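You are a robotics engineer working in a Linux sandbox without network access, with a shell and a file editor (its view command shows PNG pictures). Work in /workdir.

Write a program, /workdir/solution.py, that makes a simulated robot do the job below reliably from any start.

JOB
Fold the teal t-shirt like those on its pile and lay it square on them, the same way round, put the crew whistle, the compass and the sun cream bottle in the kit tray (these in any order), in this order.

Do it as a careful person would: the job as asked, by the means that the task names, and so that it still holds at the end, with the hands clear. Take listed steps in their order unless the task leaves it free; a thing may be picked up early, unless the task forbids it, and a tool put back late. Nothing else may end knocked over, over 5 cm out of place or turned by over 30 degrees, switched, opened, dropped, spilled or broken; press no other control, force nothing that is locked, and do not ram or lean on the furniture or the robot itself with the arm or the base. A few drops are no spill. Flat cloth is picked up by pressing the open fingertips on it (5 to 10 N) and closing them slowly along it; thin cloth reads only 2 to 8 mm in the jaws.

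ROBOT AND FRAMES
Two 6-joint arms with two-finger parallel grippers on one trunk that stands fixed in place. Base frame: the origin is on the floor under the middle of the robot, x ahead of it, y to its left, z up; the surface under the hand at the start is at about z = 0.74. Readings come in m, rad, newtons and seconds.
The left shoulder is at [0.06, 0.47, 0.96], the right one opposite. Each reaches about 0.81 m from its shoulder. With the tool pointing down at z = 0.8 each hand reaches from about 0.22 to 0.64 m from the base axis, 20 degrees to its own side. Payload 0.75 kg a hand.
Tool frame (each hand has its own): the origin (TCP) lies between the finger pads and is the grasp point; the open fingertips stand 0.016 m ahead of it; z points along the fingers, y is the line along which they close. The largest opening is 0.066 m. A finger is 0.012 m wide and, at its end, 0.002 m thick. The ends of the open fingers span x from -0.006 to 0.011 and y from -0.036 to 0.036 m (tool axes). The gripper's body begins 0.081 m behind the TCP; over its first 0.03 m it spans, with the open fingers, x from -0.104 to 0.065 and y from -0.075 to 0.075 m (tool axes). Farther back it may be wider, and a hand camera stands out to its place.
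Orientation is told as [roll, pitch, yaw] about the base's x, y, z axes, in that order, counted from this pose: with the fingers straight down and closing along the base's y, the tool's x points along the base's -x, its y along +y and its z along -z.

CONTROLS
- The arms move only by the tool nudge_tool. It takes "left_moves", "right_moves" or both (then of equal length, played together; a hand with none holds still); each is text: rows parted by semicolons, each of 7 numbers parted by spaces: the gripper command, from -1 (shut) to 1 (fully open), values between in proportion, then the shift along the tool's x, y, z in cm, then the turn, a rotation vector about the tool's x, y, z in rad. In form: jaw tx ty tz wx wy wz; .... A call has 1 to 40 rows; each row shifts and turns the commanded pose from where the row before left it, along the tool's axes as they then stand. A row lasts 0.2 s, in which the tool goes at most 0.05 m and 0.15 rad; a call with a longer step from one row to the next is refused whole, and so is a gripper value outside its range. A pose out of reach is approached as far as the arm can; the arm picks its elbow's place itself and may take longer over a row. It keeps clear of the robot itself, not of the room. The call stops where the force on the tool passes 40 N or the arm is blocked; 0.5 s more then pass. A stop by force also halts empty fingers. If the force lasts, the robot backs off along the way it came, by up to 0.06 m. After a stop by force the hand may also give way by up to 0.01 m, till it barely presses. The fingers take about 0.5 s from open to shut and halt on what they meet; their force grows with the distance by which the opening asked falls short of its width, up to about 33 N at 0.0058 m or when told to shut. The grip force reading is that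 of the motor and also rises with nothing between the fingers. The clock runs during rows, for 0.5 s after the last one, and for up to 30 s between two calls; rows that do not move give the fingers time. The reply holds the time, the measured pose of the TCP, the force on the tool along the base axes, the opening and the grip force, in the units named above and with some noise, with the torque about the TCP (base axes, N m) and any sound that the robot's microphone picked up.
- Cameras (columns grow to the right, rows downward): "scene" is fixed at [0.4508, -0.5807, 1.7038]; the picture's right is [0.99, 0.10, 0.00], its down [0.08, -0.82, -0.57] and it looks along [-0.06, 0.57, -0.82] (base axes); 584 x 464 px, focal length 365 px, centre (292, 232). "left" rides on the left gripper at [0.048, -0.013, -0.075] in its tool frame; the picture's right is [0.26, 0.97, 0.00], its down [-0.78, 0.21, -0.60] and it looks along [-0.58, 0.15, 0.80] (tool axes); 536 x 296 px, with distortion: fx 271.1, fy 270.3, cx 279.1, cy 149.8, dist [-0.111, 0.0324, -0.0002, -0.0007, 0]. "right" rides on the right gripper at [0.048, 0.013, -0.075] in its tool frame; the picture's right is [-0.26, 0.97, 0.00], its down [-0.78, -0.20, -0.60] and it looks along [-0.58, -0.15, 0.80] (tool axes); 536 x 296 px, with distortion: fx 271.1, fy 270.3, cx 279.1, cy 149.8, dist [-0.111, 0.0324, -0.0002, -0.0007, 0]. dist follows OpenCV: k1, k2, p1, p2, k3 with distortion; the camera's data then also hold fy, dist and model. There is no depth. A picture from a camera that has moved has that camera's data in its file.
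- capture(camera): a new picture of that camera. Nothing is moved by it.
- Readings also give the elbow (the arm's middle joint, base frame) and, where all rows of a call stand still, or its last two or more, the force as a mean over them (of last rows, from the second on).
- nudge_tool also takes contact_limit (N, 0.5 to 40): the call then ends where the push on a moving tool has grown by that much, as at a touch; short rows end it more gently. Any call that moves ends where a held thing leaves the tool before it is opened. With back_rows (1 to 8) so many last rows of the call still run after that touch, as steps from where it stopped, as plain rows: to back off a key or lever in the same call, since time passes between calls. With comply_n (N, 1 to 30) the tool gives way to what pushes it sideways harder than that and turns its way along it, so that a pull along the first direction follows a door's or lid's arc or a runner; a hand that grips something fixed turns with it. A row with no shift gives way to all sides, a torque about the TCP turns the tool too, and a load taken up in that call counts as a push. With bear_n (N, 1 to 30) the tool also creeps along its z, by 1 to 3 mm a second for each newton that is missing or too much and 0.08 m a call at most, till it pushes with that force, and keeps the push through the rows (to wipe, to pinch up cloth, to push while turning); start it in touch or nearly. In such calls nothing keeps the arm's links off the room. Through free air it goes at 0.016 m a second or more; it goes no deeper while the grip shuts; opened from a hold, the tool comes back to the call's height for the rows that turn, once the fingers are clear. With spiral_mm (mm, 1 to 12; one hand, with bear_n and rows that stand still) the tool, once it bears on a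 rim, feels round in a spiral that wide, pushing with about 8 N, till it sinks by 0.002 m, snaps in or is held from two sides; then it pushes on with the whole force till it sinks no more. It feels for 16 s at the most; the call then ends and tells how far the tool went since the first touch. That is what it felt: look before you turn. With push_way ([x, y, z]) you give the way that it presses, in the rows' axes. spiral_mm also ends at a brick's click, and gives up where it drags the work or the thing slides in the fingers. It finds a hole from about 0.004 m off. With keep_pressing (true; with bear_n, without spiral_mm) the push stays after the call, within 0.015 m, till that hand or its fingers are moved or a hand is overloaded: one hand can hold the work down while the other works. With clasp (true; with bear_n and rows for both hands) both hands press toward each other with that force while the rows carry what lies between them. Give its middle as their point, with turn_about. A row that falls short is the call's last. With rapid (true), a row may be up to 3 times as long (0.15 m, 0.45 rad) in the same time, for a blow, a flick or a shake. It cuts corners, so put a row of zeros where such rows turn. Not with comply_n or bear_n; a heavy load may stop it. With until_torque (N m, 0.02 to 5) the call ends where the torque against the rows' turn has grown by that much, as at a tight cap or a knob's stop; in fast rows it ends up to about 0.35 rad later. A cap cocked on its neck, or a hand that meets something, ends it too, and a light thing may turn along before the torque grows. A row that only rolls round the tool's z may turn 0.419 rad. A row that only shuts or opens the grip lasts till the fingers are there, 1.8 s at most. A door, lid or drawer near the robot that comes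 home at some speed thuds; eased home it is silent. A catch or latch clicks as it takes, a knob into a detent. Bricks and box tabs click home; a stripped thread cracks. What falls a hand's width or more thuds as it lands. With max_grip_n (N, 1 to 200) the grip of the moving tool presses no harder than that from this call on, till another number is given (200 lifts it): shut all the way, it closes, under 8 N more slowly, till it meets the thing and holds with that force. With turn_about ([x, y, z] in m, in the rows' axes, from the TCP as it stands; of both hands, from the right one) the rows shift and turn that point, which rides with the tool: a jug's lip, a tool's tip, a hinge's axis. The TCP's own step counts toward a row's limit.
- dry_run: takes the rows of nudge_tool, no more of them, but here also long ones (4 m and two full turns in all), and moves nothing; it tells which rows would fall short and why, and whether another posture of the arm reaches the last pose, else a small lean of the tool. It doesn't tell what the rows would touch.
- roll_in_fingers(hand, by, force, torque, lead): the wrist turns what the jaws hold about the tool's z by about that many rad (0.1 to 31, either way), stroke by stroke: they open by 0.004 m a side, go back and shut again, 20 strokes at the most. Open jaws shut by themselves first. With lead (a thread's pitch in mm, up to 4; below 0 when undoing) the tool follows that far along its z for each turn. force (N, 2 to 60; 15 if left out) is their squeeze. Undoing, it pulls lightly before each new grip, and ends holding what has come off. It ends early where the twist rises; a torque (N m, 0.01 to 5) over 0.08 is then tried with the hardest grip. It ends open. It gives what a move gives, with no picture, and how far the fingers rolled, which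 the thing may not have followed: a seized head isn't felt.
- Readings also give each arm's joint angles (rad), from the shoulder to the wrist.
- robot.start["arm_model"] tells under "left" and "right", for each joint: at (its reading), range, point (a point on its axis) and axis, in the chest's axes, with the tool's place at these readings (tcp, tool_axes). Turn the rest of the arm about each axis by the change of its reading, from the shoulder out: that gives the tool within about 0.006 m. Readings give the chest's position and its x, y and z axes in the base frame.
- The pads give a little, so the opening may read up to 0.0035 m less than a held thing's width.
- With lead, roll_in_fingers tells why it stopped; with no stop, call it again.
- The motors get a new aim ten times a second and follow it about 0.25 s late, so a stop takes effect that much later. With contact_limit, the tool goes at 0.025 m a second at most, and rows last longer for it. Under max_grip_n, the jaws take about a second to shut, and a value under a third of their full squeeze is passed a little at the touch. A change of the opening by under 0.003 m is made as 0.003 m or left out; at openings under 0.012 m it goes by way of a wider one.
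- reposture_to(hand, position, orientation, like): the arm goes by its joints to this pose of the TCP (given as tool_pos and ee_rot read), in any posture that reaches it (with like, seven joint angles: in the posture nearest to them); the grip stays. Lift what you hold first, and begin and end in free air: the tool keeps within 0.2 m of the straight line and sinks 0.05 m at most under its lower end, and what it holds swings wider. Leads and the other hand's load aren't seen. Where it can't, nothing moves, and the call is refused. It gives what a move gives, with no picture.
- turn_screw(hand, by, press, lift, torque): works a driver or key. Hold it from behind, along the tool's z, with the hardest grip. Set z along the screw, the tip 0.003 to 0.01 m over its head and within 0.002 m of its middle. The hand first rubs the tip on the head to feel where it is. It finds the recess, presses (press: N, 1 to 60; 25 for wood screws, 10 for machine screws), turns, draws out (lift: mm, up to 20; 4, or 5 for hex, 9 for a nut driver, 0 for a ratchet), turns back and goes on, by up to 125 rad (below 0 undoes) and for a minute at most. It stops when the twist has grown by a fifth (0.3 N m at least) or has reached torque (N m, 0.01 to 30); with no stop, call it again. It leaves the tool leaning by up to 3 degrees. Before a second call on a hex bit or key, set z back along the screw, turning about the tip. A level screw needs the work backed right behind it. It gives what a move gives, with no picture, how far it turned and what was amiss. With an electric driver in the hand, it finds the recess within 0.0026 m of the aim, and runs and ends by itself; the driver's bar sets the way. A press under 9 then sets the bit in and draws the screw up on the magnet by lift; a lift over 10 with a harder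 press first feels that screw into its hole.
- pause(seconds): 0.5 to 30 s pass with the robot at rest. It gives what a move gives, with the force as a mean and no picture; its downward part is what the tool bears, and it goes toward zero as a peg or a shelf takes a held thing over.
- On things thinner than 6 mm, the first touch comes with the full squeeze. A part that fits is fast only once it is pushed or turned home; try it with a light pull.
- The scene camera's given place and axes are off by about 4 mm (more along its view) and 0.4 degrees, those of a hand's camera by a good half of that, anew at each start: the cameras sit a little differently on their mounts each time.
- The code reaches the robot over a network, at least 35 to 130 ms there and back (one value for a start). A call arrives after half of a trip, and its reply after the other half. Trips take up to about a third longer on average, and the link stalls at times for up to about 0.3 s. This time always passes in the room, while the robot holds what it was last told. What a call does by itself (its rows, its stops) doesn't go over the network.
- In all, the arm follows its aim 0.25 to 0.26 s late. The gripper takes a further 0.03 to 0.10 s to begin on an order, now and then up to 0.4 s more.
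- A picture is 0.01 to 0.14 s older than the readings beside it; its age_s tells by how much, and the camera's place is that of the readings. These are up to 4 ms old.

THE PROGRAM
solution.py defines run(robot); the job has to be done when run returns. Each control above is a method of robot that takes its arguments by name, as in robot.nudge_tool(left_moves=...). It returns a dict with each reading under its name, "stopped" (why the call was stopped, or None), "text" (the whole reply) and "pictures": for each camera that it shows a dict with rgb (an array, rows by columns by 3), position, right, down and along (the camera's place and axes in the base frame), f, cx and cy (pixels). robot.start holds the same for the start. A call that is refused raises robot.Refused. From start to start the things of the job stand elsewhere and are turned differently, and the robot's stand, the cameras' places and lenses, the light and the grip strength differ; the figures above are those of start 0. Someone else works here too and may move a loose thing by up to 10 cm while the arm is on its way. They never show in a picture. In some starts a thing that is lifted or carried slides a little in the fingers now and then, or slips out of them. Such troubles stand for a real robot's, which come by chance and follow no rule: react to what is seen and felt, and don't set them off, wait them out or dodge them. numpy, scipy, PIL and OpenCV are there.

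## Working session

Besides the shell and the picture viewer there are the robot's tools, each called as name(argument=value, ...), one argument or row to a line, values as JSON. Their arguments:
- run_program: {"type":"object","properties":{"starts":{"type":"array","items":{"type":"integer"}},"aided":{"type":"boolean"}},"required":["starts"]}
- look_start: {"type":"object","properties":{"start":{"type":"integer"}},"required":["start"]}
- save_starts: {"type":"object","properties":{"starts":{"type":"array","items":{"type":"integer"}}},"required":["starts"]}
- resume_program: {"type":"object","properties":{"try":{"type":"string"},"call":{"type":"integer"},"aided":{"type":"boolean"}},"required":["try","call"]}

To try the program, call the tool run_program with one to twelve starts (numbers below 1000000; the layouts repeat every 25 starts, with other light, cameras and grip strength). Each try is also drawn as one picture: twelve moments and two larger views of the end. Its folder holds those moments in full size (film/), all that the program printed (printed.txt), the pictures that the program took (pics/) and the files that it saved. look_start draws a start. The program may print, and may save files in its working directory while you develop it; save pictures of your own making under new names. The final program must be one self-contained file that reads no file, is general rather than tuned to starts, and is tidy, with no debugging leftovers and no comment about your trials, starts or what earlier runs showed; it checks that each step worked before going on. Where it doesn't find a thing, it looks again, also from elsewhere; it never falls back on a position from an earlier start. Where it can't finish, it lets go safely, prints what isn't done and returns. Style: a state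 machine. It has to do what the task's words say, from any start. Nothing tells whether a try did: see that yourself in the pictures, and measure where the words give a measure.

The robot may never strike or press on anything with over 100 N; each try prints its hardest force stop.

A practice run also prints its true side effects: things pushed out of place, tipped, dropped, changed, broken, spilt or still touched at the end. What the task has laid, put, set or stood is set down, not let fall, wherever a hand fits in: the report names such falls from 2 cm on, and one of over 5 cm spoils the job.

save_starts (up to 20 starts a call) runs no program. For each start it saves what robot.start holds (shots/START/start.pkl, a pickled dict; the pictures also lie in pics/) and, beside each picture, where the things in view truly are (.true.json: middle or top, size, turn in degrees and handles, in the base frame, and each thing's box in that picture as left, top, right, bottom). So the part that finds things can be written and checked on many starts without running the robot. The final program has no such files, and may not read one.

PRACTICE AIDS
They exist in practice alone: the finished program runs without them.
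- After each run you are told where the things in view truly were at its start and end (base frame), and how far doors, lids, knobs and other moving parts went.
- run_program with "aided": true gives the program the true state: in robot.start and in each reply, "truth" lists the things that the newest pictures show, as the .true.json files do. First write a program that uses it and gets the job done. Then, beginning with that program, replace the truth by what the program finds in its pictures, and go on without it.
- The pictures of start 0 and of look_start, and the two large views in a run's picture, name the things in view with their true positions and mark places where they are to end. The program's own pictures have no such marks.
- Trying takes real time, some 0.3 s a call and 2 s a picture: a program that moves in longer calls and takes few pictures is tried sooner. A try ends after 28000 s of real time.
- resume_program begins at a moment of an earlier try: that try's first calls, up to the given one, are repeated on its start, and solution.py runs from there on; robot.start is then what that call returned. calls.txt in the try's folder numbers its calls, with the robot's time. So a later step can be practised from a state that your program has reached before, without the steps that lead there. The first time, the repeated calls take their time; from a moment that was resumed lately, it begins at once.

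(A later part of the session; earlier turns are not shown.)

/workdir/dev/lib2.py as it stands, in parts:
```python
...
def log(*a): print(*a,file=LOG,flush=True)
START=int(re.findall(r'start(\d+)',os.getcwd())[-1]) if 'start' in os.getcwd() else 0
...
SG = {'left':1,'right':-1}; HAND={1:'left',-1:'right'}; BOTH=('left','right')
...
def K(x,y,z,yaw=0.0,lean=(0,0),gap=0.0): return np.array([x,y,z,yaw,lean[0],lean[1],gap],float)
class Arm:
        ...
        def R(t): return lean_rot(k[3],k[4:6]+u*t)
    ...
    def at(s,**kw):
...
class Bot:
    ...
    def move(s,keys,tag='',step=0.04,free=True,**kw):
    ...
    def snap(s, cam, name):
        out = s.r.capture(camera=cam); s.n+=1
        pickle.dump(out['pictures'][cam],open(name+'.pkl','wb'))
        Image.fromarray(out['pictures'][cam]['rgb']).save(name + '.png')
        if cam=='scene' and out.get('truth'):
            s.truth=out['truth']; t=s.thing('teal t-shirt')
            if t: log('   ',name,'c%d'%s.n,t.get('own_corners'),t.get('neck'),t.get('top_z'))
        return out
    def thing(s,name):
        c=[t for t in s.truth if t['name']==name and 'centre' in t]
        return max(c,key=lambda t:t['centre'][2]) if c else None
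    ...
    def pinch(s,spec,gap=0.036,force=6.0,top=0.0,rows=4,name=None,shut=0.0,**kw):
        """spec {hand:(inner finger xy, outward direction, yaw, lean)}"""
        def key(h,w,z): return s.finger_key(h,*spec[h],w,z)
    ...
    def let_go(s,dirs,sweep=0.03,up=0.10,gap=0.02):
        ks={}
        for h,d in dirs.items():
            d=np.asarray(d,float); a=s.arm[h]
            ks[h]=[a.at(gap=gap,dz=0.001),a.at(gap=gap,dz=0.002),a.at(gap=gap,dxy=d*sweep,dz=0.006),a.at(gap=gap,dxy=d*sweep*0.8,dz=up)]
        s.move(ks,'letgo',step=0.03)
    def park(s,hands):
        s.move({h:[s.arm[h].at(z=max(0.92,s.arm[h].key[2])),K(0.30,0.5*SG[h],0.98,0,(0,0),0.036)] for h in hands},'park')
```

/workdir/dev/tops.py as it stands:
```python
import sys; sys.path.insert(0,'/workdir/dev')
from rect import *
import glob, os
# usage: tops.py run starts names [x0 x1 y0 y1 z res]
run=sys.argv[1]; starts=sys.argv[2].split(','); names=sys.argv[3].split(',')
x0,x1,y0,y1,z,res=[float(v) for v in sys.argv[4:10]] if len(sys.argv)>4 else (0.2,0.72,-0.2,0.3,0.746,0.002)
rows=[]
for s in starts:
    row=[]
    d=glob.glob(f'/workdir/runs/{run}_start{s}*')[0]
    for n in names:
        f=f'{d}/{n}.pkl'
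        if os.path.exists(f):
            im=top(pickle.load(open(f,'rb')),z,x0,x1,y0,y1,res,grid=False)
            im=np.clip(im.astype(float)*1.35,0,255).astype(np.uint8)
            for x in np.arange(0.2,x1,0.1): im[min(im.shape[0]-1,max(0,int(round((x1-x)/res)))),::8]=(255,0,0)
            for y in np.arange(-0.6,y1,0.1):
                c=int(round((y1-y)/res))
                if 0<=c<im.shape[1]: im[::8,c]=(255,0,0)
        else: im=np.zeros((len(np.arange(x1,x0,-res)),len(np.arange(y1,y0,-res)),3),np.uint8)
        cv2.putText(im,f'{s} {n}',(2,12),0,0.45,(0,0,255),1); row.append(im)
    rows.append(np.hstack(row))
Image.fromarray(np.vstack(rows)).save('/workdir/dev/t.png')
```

View /workdir/dev/m0.png

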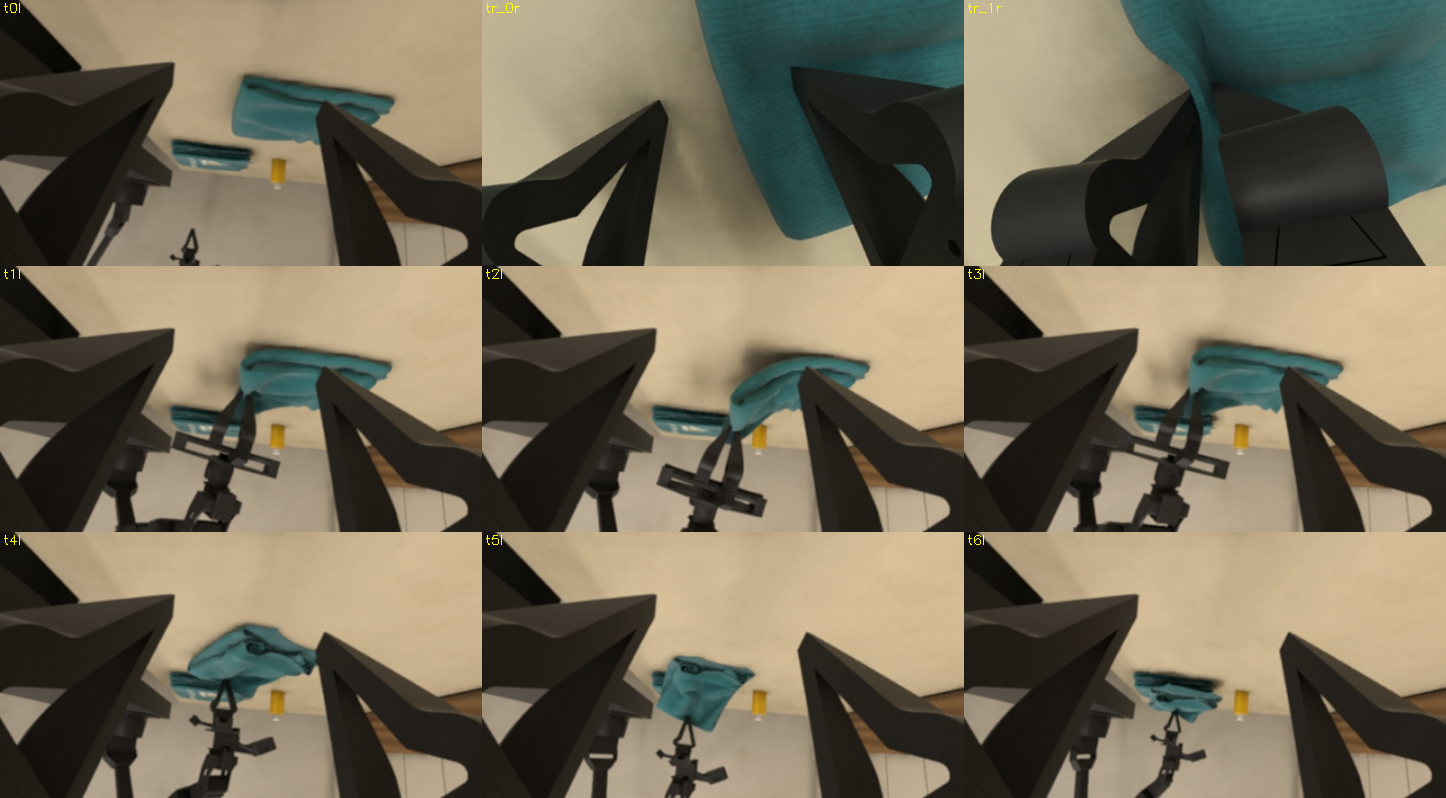

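View /workdir/dev/t.png

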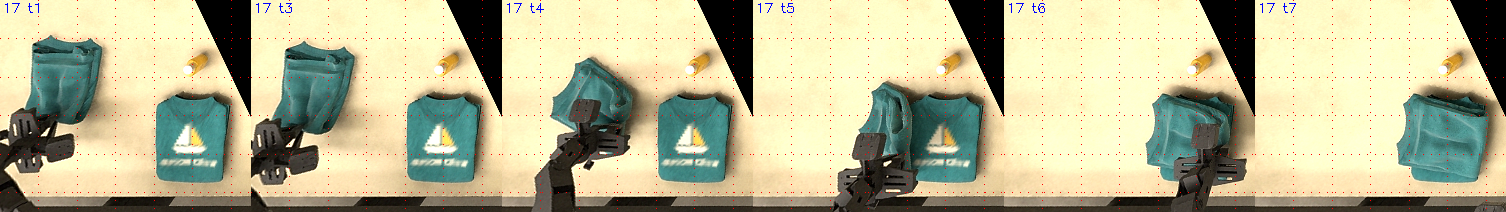

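```bash
cd /workdir; python3 dev/tops.py 008 17 t0,t4,t7 0.2 0.65 -0.45 0.17 0.78 0.00125; grep "^    t" runs/008_start17/log.txt
```

```text
    t0 c1 [[0.588, 0.026, 0.755], [0.564, 0.06, 0.748], [0.507, 0.031, 0.762], [0.516, 0.105, 0.751]] [0.596, 0.048, 0.742] 0.786
    t0 c3 [[0.588, 0.026, 0.755], [0.564, 0.06, 0.748], [0.507, 0.031, 0.762], [0.516, 0.105, 0.751]] [0.596, 0.048, 0.742] 0.786
    t1 c12 [[0.585, 0.025, 0.753], [0.563, 0.059, 0.746], [0.504, 0.03, 0.761], [0.515, 0.104, 0.751]] [0.594, 0.046, 0.742] 0.803
    t2 c15 [[0.58, 0.025, 0.752], [0.558, 0.058, 0.746], [0.5, 0.028, 0.764], [0.511, 0.103, 0.752]] [0.588, 0.044, 0.742] 0.846
    t3 c18 [[0.565, 0.02, 0.753], [0.544, 0.055, 0.746], [0.483, 0.029, 0.761], [0.499, 0.103, 0.752]] [0.575, 0.04, 0.742] 0.807
    t4 c21 [[0.497, 0.038, 0.753], [0.457, 0.035, 0.746], [0.455, -0.032, 0.761], [0.394, 0.014, 0.752]] [0.484, 0.056, 0.742] 0.805
    t5 c24 [[0.42, -0.094, 0.745], [0.384, -0.105, 0.745], [0.4, -0.163, 0.772], [0.329, -0.14, 0.754]] [0.406, -0.081, 0.742] 0.874
    t6 c27 [[0.405, -0.206, 0.789], [0.372, -0.219, 0.788], [0.394, -0.28, 0.804], [0.317, -0.259, 0.793]] [0.386, -0.187, 0.775] 0.841
    t7 c31 [[0.405, -0.206, 0.789], [0.372, -0.219, 0.788], [0.394, -0.281, 0.804], [0.317, -0.259, 0.793]] [0.386, -0.188, 0.775] 0.82
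```

View /workdir/dev/t.png

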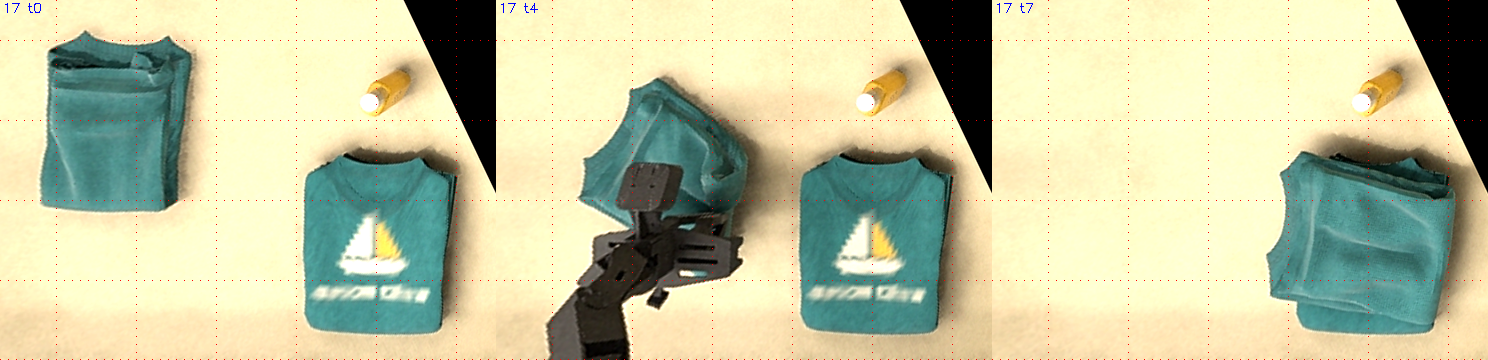

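```bash
cd /workdir; python3 - <<'E'
import json,numpy as np,glob
for n in range(25):
    T={}
    for m in (n,n+25):
        for f in glob.glob(f'shots/{m}/pics/*.true.json'):
            for t in json.load(open(f))['things']:
                if 'centre' in t and (t['name'] not in T or t['centre'][2]>T[t['name']]['centre'][2]): T[t['name']]=t
    p=T.get('folded teal t-shirt'); b=T.get('sun cream bottle')
    if not p or not b: print(n,'missing',T.keys()); continue
    a=np.radians(p['yaw']+90); u=np.array([np.cos(a),np.sin(a)]); v=np.array([-u[1],u[0]]); d=np.array(b['centre'][:2])-p['centre'][:2]
    print(n,p['centre'][:2],p['yaw']+90,'bottle',b['centre'][:2],b['yaw'],'beyond far %.3f lat %.3f'%(d@u-0.1145,d@v),'tray',T['kit tray']['centre'][:2],T['kit tray']['yaw'],'w',T['crew whistle']['centre'][:2],'c',T['compass']['centre'][:2])
E
cat > dev/e7.py <<'E'
def run(robot):
    b=Bot(robot); b.snap('scene','t0'); R=b.R; h='right'; pile=b.thing('folded teal t-shirt'); log(pile)
    b.move({'left':[K(0.42,0.22,0.88,math.pi/2,(0,-1.0),0.066)]},'eye')
    def look(n): b.snap('scene',n); b.snap('left',n+'l')
    b.pinch({h:((0.375+0.04,0.05),np.array([-1,0]),-math.pi/2,(0.1,0))},0.056,top=0.02,rows=5)
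    L=0.20
    b.move({h:[R.at(z=0.78),R.at(z=0.741+L*0.8,dx=0.04),R.at(z=0.782+L+0.06,dx=0.07,lean=(0,0))]},'lift',step=0.03); look('t1')
    a=math.radians(pile['yaw']+90); u=np.array([math.cos(a),math.sin(a)]); c=np.array(pile['centre'][:2])
    far=c+u*0.1145; end=far-u*L
    b.move({h:[R.at(x=0.44,y=-0.12,yaw=0.0),R.at(xy=far+u*0.015,yaw=math.pi/2+a)]},'carry',step=0.03); look('t2')
    ks=[R.at(z=0.782+L+0.005)]
    for f in np.linspace(0,1,6)[1:]:
        ks.append(R.at(xy=far+u*0.015+(end-far-u*0.015)*f,z=0.80+(L-0.013)*(1-f)+0.02*math.sin(math.pi*f),lean=u*0.3*f))
    b.move({h:ks[:3]},'lay',step=0.02); look('t3'); b.move({h:ks[3:]},'lay',step=0.02); look('t4')
    b.let_go({h:-u},gap=0.035); b.park([h]); look('t5')
E
cat dev/lib2.py dev/e7.py > solution.py; python3 dev/fake.py 17
```

```text
0 [0.389, -0.347] 13.0 bottle [0.575, -0.424] 8.0 beyond far 0.049 lat -0.117 tray [0.376, 0.354] -97.0 w [0.371, 0.589] c [0.272, 0.612]
1 [0.338, -0.302] -1.0 bottle [0.611, -0.25] -87.0 beyond far 0.158 lat 0.057 tray [0.318, 0.34] -88.0 w [0.236, 0.548] c [0.388, 0.487]
2 [0.367, -0.329] -14.0 bottle [0.626, -0.336] 150.0 beyond far 0.139 lat 0.056 tray [0.309, 0.404] -83.0 w [0.455, 0.477] c [0.462, 0.535]
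3 [0.346, -0.318] 2.0 bottle [0.547, -0.288] -130.0 beyond far 0.087 lat 0.023 tray [0.343, 0.382] -59.0 w [0.507, 0.326] c [0.321, 0.531]
4 [0.353, -0.288] 1.0 bottle [0.566, -0.258] 113.0 beyond far 0.099 lat 0.026 tray [0.394, 0.371] -74.0 w [0.497, 0.569] c [0.239, 0.449]
5 [0.357, -0.295] -9.0 bottle [0.645, -0.343] -10.0 beyond far 0.177 lat -0.002 tray [0.316, 0.346] -89.0 w [0.578, 0.361] c [0.392, 0.502]
6 [0.357, -0.309] -7.0 bottle [0.636, -0.304] -4.0 beyond far 0.162 lat 0.039 tray [0.394, 0.361] -84.0 w [0.445, 0.542] c [0.28, 0.527]
7 [0.353, -0.32] 7.0 bottle [0.609, -0.262] -82.0 beyond far 0.147 lat 0.026 tray [0.316, 0.36] -91.0 w [0.577, 0.355] c [0.41, 0.532]
8 [0.401, -0.34] -10.0 bottle [0.593, -0.311] 176.0 beyond far 0.070 lat 0.062 tray [0.389, 0.345] -89.0 w [0.322, 0.481] c [0.257, 0.536]
9 [0.352, -0.295] -10.0 bottle [0.577, -0.355] 83.0 beyond far 0.118 lat -0.020 tray [0.363, 0.368] -123.0 w [0.267, 0.516] c [0.333, 0.638]
10 [0.314, -0.321] 16.0 bottle [0.591, -0.23] 27.0 beyond far 0.177 lat 0.011 tray [0.274, 0.337] -87.0 w [0.306, 0.505] c [0.448, 0.362]
11 [0.387, -0.32] -2.0 bottle [0.62, -0.297] 171.0 beyond far 0.118 lat 0.031 tray [0.307, 0.371] -94.0 w [0.504, 0.405] c [0.401, 0.532]
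12 [0.345, -0.293] 0.0 bottle [0.564, -0.266] -154.0 beyond far 0.104 lat 0.027 tray [0.333, 0.372] -15.0 w [0.47, 0.489] c [0.325, 0.584]
13 [0.364, -0.298] 9.0 bottle [0.542, -0.271] 34.0 beyond far 0.066 lat -0.001 tray [0.311, 0.379] -75.0 w [0.334, 0.594] c [0.535, 0.376]
14 [0.363, -0.288] -3.0 bottle [0.536, -0.416] -91.0 beyond far 0.065 lat -0.119 tray [0.399, 0.366] -89.0 w [0.401, 0.584] c [0.242, 0.535]
15 [0.349, -0.297] 5.0 bottle [0.545, -0.274] -41.0 beyond far 0.083 lat 0.006 tray [0.352, 0.353] -72.0 w [0.426, 0.519] c [0.309, 0.632]
16 [0.424, -0.339] 15.0 bottle [0.609, -0.232] -132.0 beyond far 0.092 lat 0.055 tray [0.326, 0.359] -89.0 w [0.445, 0.491] c [0.356, 0.561]
17 [0.348, -0.291] -3.0 bottle [0.54, -0.305] -29.0 beyond far 0.078 lat -0.004 tray [0.316, 0.355] -83.0 w [0.526, 0.451] c [0.292, 0.576]
18 missing dict_keys(['teal t-shirt', 'crew whistle', 'compass', 'sun cream bottle', 'kit tray'])
19 [0.402, -0.342] -16.0 bottle [0.699, -0.309] -34.0 beyond far 0.162 lat 0.114 tray [0.339, 0.381] -110.0 w [0.378, 0.521] c [0.302, 0.588]
20 missing dict_keys(['teal t-shirt', 'crew whistle', 'compass', 'sun cream bottle', 'kit tray'])
21 [0.292, -0.297] -3.0 bottle [0.55, -0.385] -133.0 beyond far 0.148 lat -0.074 tray [0.389, 0.394] -92.0 w [0.483, 0.526] c [0.284, 0.582]
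22 [0.415, -0.336] 11.0 bottle [0.673, -0.413] -166.0 beyond far 0.124 lat -0.125 tray [0.411, 0.405] 18.0 w [0.502, 0.585] c [0.257, 0.337]
23 [0.331, -0.296] 0.0 bottle [0.513, -0.271] -86.0 beyond far 0.067 lat 0.025 tray [0.547, 0.456] -11.0 w [0.407, 0.545] c [0.262, 0.3]
24 [0.376, -0.319] -8.0 bottle [0.605, -0.25] -171.0 beyond far 0.103 lat 0.100 tray [0.311, 0.341] -83.0 w [0.468, 0.525] c [0.368, 0.592]
time 33.2 calls 23
```

resume_program(
  try="006_start17",
  call=44,
  aided=true,
)

```text
start 17: the program ran to its end; ended at 107 s after 22 calls; force stops 0; side effects: none; picture: runs/009_start17/film.png
truly, at the start (base frame, m): teal t-shirt middle [0.461, 0.05, 0.742], its own corners (two of the hem, then the upper outer ends) [[0.23, -0.117, 0.742], [0.23, 0.216, 0.742], [0.576, 0.302, 0.743], [0.576, -0.202, 0.743]], the middle of its top edge [0.664, 0.05, 0.742], 100% lying open; crew whistle middle [0.526, 0.451, 0.75], turned 164.0 degrees; kit tray top [0.316, 0.355, 0.744], turned -83.0 degrees; compass middle [0.292, 0.576, 0.749], turned -165.0 degrees; sun cream bottle middle [0.54, -0.305, 0.783], turned -29.0 degrees; kit tray middle [0.316, 0.355, 0.757], turned -83.0 degrees; folded teal t-shirt middle [0.348, -0.291, 0.771], turned -93.0 degrees; folded teal t-shirt middle [0.347, -0.29, 0.75], turned -95.0 degrees
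truly, at the end (base frame, m): teal t-shirt middle [0.344, -0.277, 0.799], its own corners (two of the hem, then the upper outer ends) [[0.423, -0.231, 0.791], [0.418, -0.29, 0.79], [0.382, -0.235, 0.807], [0.387, -0.335, 0.804]], the middle of its top edge [0.463, -0.27, 0.782], 25% lying open; crew whistle middle [0.526, 0.451, 0.75], turned 164.0 degrees; kit tray top [0.316, 0.355, 0.744], turned -83.0 degrees; compass middle [0.292, 0.576, 0.749], turned -165.0 degrees; sun cream bottle middle [0.54, -0.305, 0.783], turned -29.0 degrees; kit tray middle [0.316, 0.355, 0.757], turned -83.0 degrees; folded teal t-shirt middle [0.348, -0.291, 0.771], turned -93.0 degrees; folded teal t-shirt middle [0.347, -0.29, 0.75], turned -95.0 degrees
```

```bash
cd /workdir; cut -c1-170 runs/009_start17/log.txt ; cd runs/009_start17; python3 - <<'E'
import numpy as np, cv2
from PIL import Image
r1=[np.array(Image.open(f't{i}.png'))[90:460,100:400] for i in (1,2,3,4,5)]
r2=[cv2.resize(np.array(Image.open(f't{i}l.png'))[0:200,130:430],(300,200)) for i in (1,2,3,4,5)]
Image.fromarray(np.vstack([np.hstack(r1),np.hstack(r2)])).save('../../dev/m0.png')
E
```

```text
    t0 c1 [[0.588, 0.026, 0.755], [0.564, 0.06, 0.748], [0.507, 0.031, 0.762], [0.516, 0.105, 0.751]] [0.596, 0.048, 0.742] 0.786
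{'name': 'folded teal t-shirt', 'centre': [0.348, -0.291, 0.771], 'size': [0.189, 0.229, 0.021], 'yaw': -93.0, 'tilt': 0, 'foot_top_z': [0.761, 0.782]}
eye     c2 t=76.3/4 l tip=[0.416 0.222 0.88 ] e=[-4.  2. -0.] tilt=57 F=[-5.  0.  1.] gap=0.0659 ff=0.0  
hover   c3 t=80.9/7 r tip=[0.385 0.05  0.784] e=[-3. -0.  2.] tilt=8 F=[-4. -4.  2.] gap=0.0547 ff=0.1  
press   c4 t=82.7/16 r tip=[0.387 0.048 0.745] e=[-1. -2.  3.] tilt=8 F=[ 1.  2. 16.] gap=0.0551 ff=0.6  
press2  c5 t=83.5/22 r tip=[0.387 0.048 0.745] e=[-1. -2.  6.] tilt=8 F=[-3. -5. 17.] gap=0.0551 ff=1.2  
close   c6 t=85.1/38 r tip=[0.411 0.057 0.743] e=[-4.  7. 10.] tilt=13 F=[ 2.  8. 15.] gap=0.0061 ff=13.2  
lift    c7 t=88.4/72 r tip=[0.485 0.049 1.043] e=[ 0. -1.  1.] tilt=39 F=[ 2.  1. -4.] gap=0.0043 ff=33.1  
    t1 c8 [[0.52, 0.046, 0.859], [0.523, 0.086, 0.88], [0.503, 0.04, 0.928], [0.469, 0.105, 0.926]] [0.518, 0.078, 0.845] 1.066
carry   c10 t=94.7/128 r tip=[ 0.478 -0.297  1.039] e=[ 1.  1. -3.] tilt=1 F=[9. 5. 3.] gap=0.004 ff=33.2  
    t2 c11 [[0.478, -0.242, 0.851], [0.458, -0.281, 0.852], [0.484, -0.252, 0.911], [0.486, -0.33, 0.904]] [0.489, -0.273, 0.83] 1.054
lay     c13 t=97.5/157 r tip=[ 0.392 -0.293  0.934] e=[0. 1. 2.] tilt=7 F=[6. 4. 0.] gap=0.004 ff=33.0  
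    t3 c14 [[0.456, -0.24, 0.783], [0.44, -0.292, 0.783], [0.433, -0.246, 0.816], [0.438, -0.334, 0.81]] [0.472, -0.265, 0.746] 0.952
lay     c16 t=100.7/200 r tip=[ 0.262 -0.287  0.798] e=[-0. -0. -2.] tilt=17 F=[2. 2. 3.] gap=0.004 ff=33.5  
    t4 c17 [[0.42, -0.234, 0.795], [0.416, -0.289, 0.789], [0.38, -0.236, 0.807], [0.384, -0.334, 0.805]] [0.461, -0.269, 0.785] 0.825
letgo   c19 t=103.2/220 r tip=[ 0.238 -0.285  0.902] e=[-1.  0.  2.] tilt=18 F=[-0. -0. -4.] gap=0.0349 ff=0.1  
park    c20 t=106.4/222 r tip=[ 0.302 -0.5    0.981] e=[2. 0. 1.] tilt=1 F=[-5.  0. -2.] gap=0.0349 ff=0.0  
    t5 c21 [[0.423, -0.231, 0.791], [0.418, -0.29, 0.79], [0.382, -0.235, 0.807], [0.387, -0.335, 0.804]] [0.463, -0.27, 0.782] 0.825
```

View /workdir/dev/m0.png

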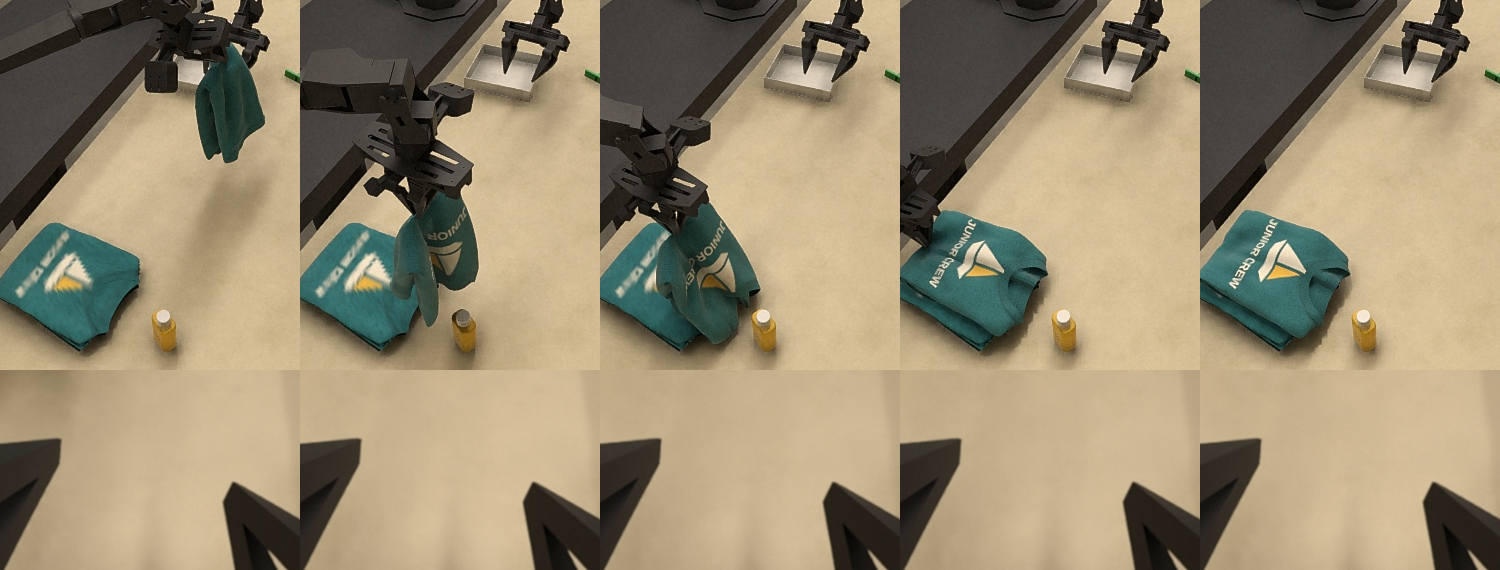

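```bash
cd /workdir; python3 dev/tops.py 009 17 t0,t5 0.18 0.53 -0.45 -0.13 0.79 0.0007; cp dev/t.png dev/t1.png; python3 - <<'E'
from PIL import Image
import numpy as np
a=Image.open('/workdir/runs/009_start17/film.png'); print(a.size)
E
```

```text
(1280, 1000)
```

View /workdir/dev/t.png

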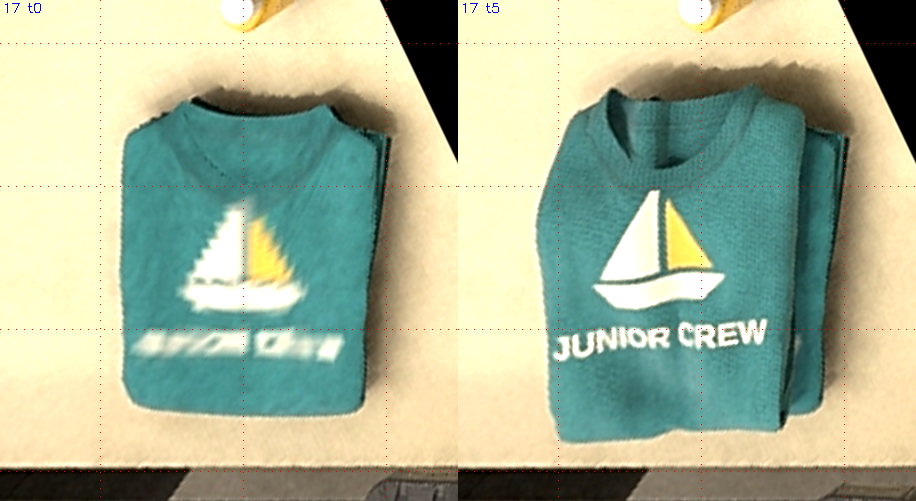

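View /workdir/runs/009_start17/film.png

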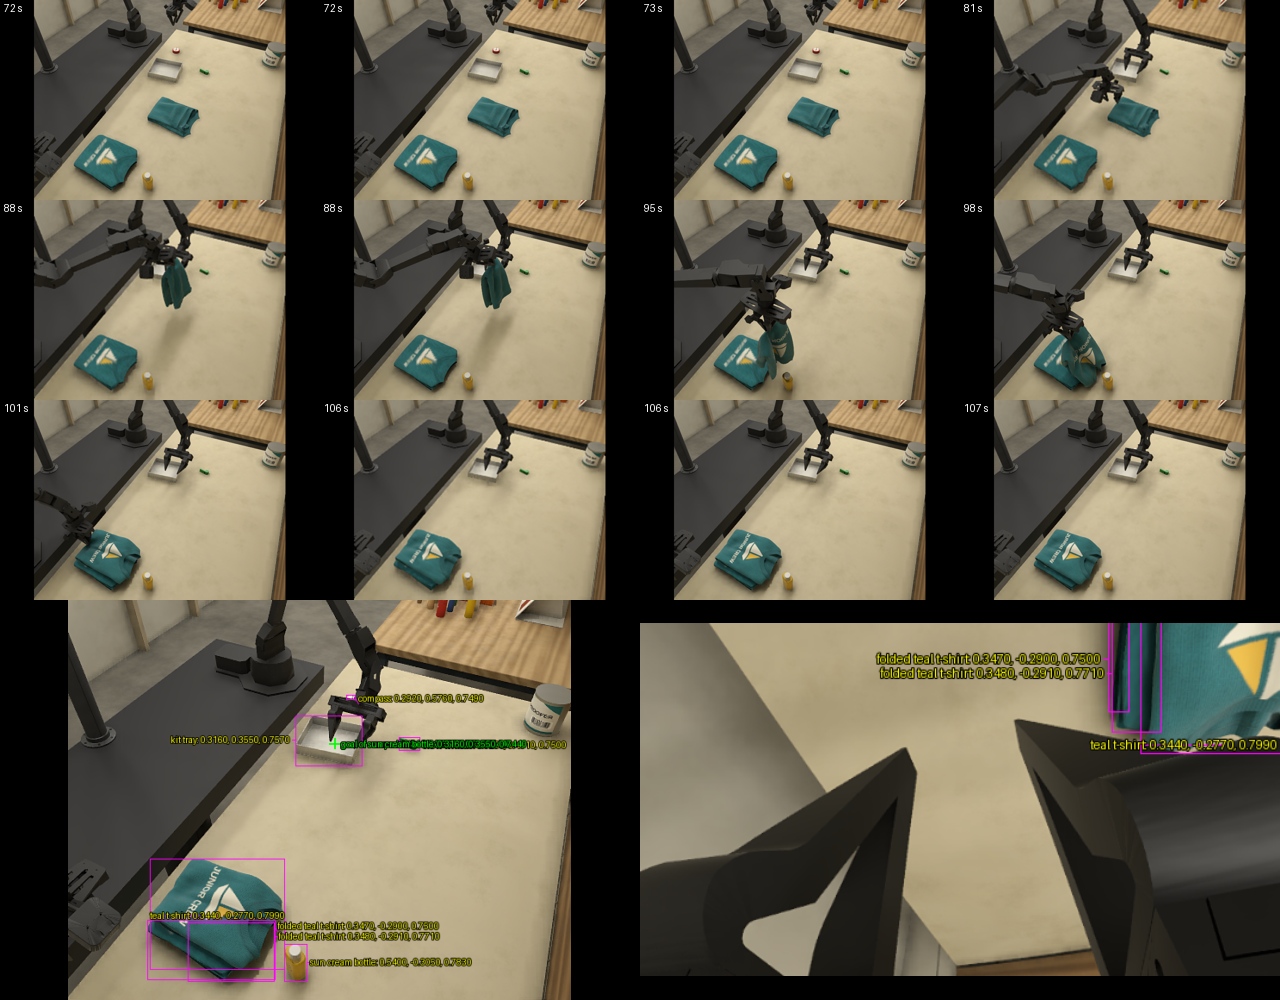

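```bash
cd /workdir; cat > dev/e8.py <<'E'
def arc(A,c,hgt,z1,n=6,**kw):
    a=A.key[:2].copy(); out=[]
    for t in np.linspace(0,math.pi,n+1)[1:]:
        f=(1-math.cos(t))/2; f=0.5*f+0.5*t/math.pi
        out.append(A.at(xy=a+(np.asarray(c)-a)*f,z=TABLE+hgt*math.sin(t)+z1*f+(0.008 if t<2 else 0),**kw))
    return out
def shirt(b):
    t=b.thing('teal t-shirt'); c=np.array(t['own_corners'])[:,:2]
    return {'hem':{-1:c[0],1:c[1]},'tip':{1:c[2],-1:c[3]},'neck':np.array(t['neck'][:2])}
def release(b,dirs,style):
    ks={}
    for h,d in dirs.items():
        A=b.arm[h]; d=np.asarray(d,float)
        if style=='low': ks[h]=[A.at(gap=0.02),A.at(gap=0.02,dxy=d*0.002),A.at(gap=0.02,dxy=d*0.05,dz=-0.002),A.at(gap=0.02,dxy=d*0.05,z=0.87)]
        if style=='high': ks[h]=[A.at(gap=0.03),A.at(gap=0.03,dxy=d*0.002),A.at(gap=0.03,dxy=d*0.04,dz=0.005),A.at(gap=0.03,dxy=d*0.04,z=0.87)]
        if style=='wide': ks[h]=[A.at(gap=0.05),A.at(gap=0.05,dxy=d*0.002),A.at(gap=0.05,dxy=d*0.01,z=0.87)]
    b.move(ks,'letgo',step=0.025)
def run(robot):
    b=Bot(robot); V=VARIANTS[START]; log(V); VF=0.098
    S=shirt(b); xh=S['hem'][1][0]; yc=S['neck'][1]; pile=b.thing('folded teal t-shirt')
    d=V['d']; gap=d+0.012; st=V['rel']; z1={'low':0.014,'high':0.035,'wide':0.02}[st]; kw=V.get('kw',{}); shut=V.get('shut',0.0)
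    def away(h): b.move({h:[K(0.33,0.30*SG[h],0.95,0,(0,0),0.03)]},'away')
    def fold(h,v,x=None):
        A=b.arm[h]; s=SG[h]; r=v-VF
        b.move({h:arc(A,[A.key[0] if x is None else x,yc+s*(VF-r+0.003+0.5*(z1-0.014))],0.75*r,z1)},'fold',step=0.025)
        release(b,{h:(0,-s)},st)
    b.park(BOTH)
    b.pinch({HAND[s]:(S['hem'][s]+[0.03,-s*d],np.array([0,s]),0.0,(-0.1,0)) for s in (1,-1)},gap,name='hm',shut=shut,**kw)
    fold('right',0.1665-d); away('right'); fold('left',0.1665-d); b.park(BOTH); b.snap('scene','s1')
    S=shirt(b); yc=S['neck'][1]
    b.pinch({HAND[s]:(S['tip'][s]+[-0.030,-s*(0.015+d)],np.array([0,s]),0.0,(0,0)) for s in (1,-1)},gap,name='sl',shut=shut)
    xs=S['neck'][0]-0.435+0.317
    fold('right',0.2375-d,xs); b.snap('right','r1'); away('right'); fold('left',0.2375-d,xs); b.park(BOTH); b.snap('scene','s2')
    S=shirt(b); x0=(S['hem'][1][0]+S['hem'][-1][0])/2; ug=V['ug']; vg=V.get('vg',0.065)
    b.pinch({HAND[s]:((x0+ug,yc+s*vg),np.array([-1,0]),s*math.pi/2,(-0.05,-s*0.27)) for s in (1,-1)},ug+0.012,name='hf',top=0.01,shut=shut)
    b.move({h:[b.arm[h].at(z=0.79,dx=0.01),b.arm[h].at(z=0.92,x=0.29,lean=(0,-SG[h]*0.27))] for h in BOTH},'lift',step=0.03)
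    b.snap('scene','s3'); S=shirt(b)
    xe=S['neck'][0]-0.015-ug; r=(0.425-2*ug)/2; xf=xe-r
    b.move({h:[b.arm[h].at(x=xf+r*(0.5*math.sin(t)+0.5*t/(math.pi/2)),y=S['neck'][1]+SG[h]*vg,z=TABLE+0.012+z1+0.8*r*math.cos(t)) for t in np.linspace(0,math.pi/2,5)] for h in BOTH},'half',step=0.03)
    release(b,{h:(1,0) for h in BOTH},st); b.park(BOTH); b.snap('scene','s4')
    S=shirt(b); xe=S['neck'][0]-0.22; h='right'; R=b.R
    b.pinch({h:((xe+0.04,S['neck'][1]),np.array([-1,0]),-math.pi/2,(0.1,0))},0.056,top=0.02,rows=5,name='tr')
    L=0.20
    b.move({h:[R.at(z=0.78),R.at(z=0.741+L*0.8,dx=0.03),R.at(z=0.782+L+0.06,dx=0.03,dy=-0.04,lean=(0,0))]},'lift',step=0.03)
    a=math.radians(pile['yaw']+90); u=np.array([math.cos(a),math.sin(a)]); c=np.array(pile['centre'][:2])
    far=c+u*0.1145; end=far-u*L
    b.move({h:[R.at(x=0.44,y=-0.12,yaw=0.0),R.at(xy=far+u*0.01,yaw=math.pi/2+a)]},'carry',step=0.04); b.snap('scene','s5')
    ks=[R.at(z=0.782+L+0.005)]
    for f in np.linspace(0,1,6)[1:]:
        ks.append(R.at(xy=far+u*0.01+(end-far-u*0.01)*f,z=0.80+(L-0.013)*(1-f)+0.02*math.sin(math.pi*f),lean=u*0.3*f))
    b.move({h:ks},'lay',step=0.02)
    b.let_go({h:-u},gap=0.035,sweep=0.015); b.park([h]); b.snap('scene','s6')
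    t=b.thing('teal t-shirt'); v=np.array([-u[1],u[0]]); D=lambda p:np.round([(np.array(p[:2])-c)@u,(np.array(p[:2])-c)@v],3)
    log('RESULT centre',D(t['centre']),'neck',D(t['neck']),'corners',[list(D(p)) for p in t['corners']],'top',t['top_z'])
VARIANTS={1:dict(d=0.024,rel='low',ug=0.03),2:dict(d=0.024,rel='high',ug=0.03),5:dict(d=0.024,rel='wide',ug=0.03),
 6:dict(d=0.015,rel='low',ug=0.02),9:dict(d=0.015,rel='high',ug=0.02),11:dict(d=0.015,rel='wide',ug=0.02),
 19:dict(d=0.02,rel='high',ug=0.024,kw=dict(max_grip_n=6)),24:dict(d=0.02,rel='low',ug=0.024,kw=dict(max_grip_n=6))}
E
cat dev/lib2.py dev/e8.py > solution.py; python3 dev/fake.py 1
```

```text
JOINT LIMIT right [ 0.87  1.23  0.    0.86 -0.05 -0.06  0.91] call 26
JOINT LIMIT right [ 0.87  1.24  0.    0.82 -0.07 -0.04  0.94] call 26
JOINT LIMIT right [ 0.88  1.26  0.    0.78 -0.15 -0.02  1.02] call 26
JOINT LIMIT right [ 0.59  1.22  0.    0.97  2.54  0.4  -0.25] call 45
JOINT LIMIT right [ 0.59  1.23  0.    0.95  2.53  0.39 -0.24] call 45
JOINT LIMIT right [ 0.59  1.24  0.    0.93  2.52  0.38 -0.23] call 45
JOINT LIMIT right [ 0.59  1.25  0.    0.91  2.5   0.37 -0.21] call 45
JOINT LIMIT right [ 0.58  1.25  0.    0.9   2.48  0.37 -0.2 ] call 45
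JOINT LIMIT right [ 0.58  1.26  0.    0.88  2.47  0.36 -0.18] call 45
JOINT LIMIT right [ 0.58  1.27  0.    0.86  2.45  0.35 -0.16] call 45
JOINT LIMIT right [ 0.58  1.28  0.    0.84  2.43  0.34 -0.14] call 45
time 114.80000000000001 calls 61
```

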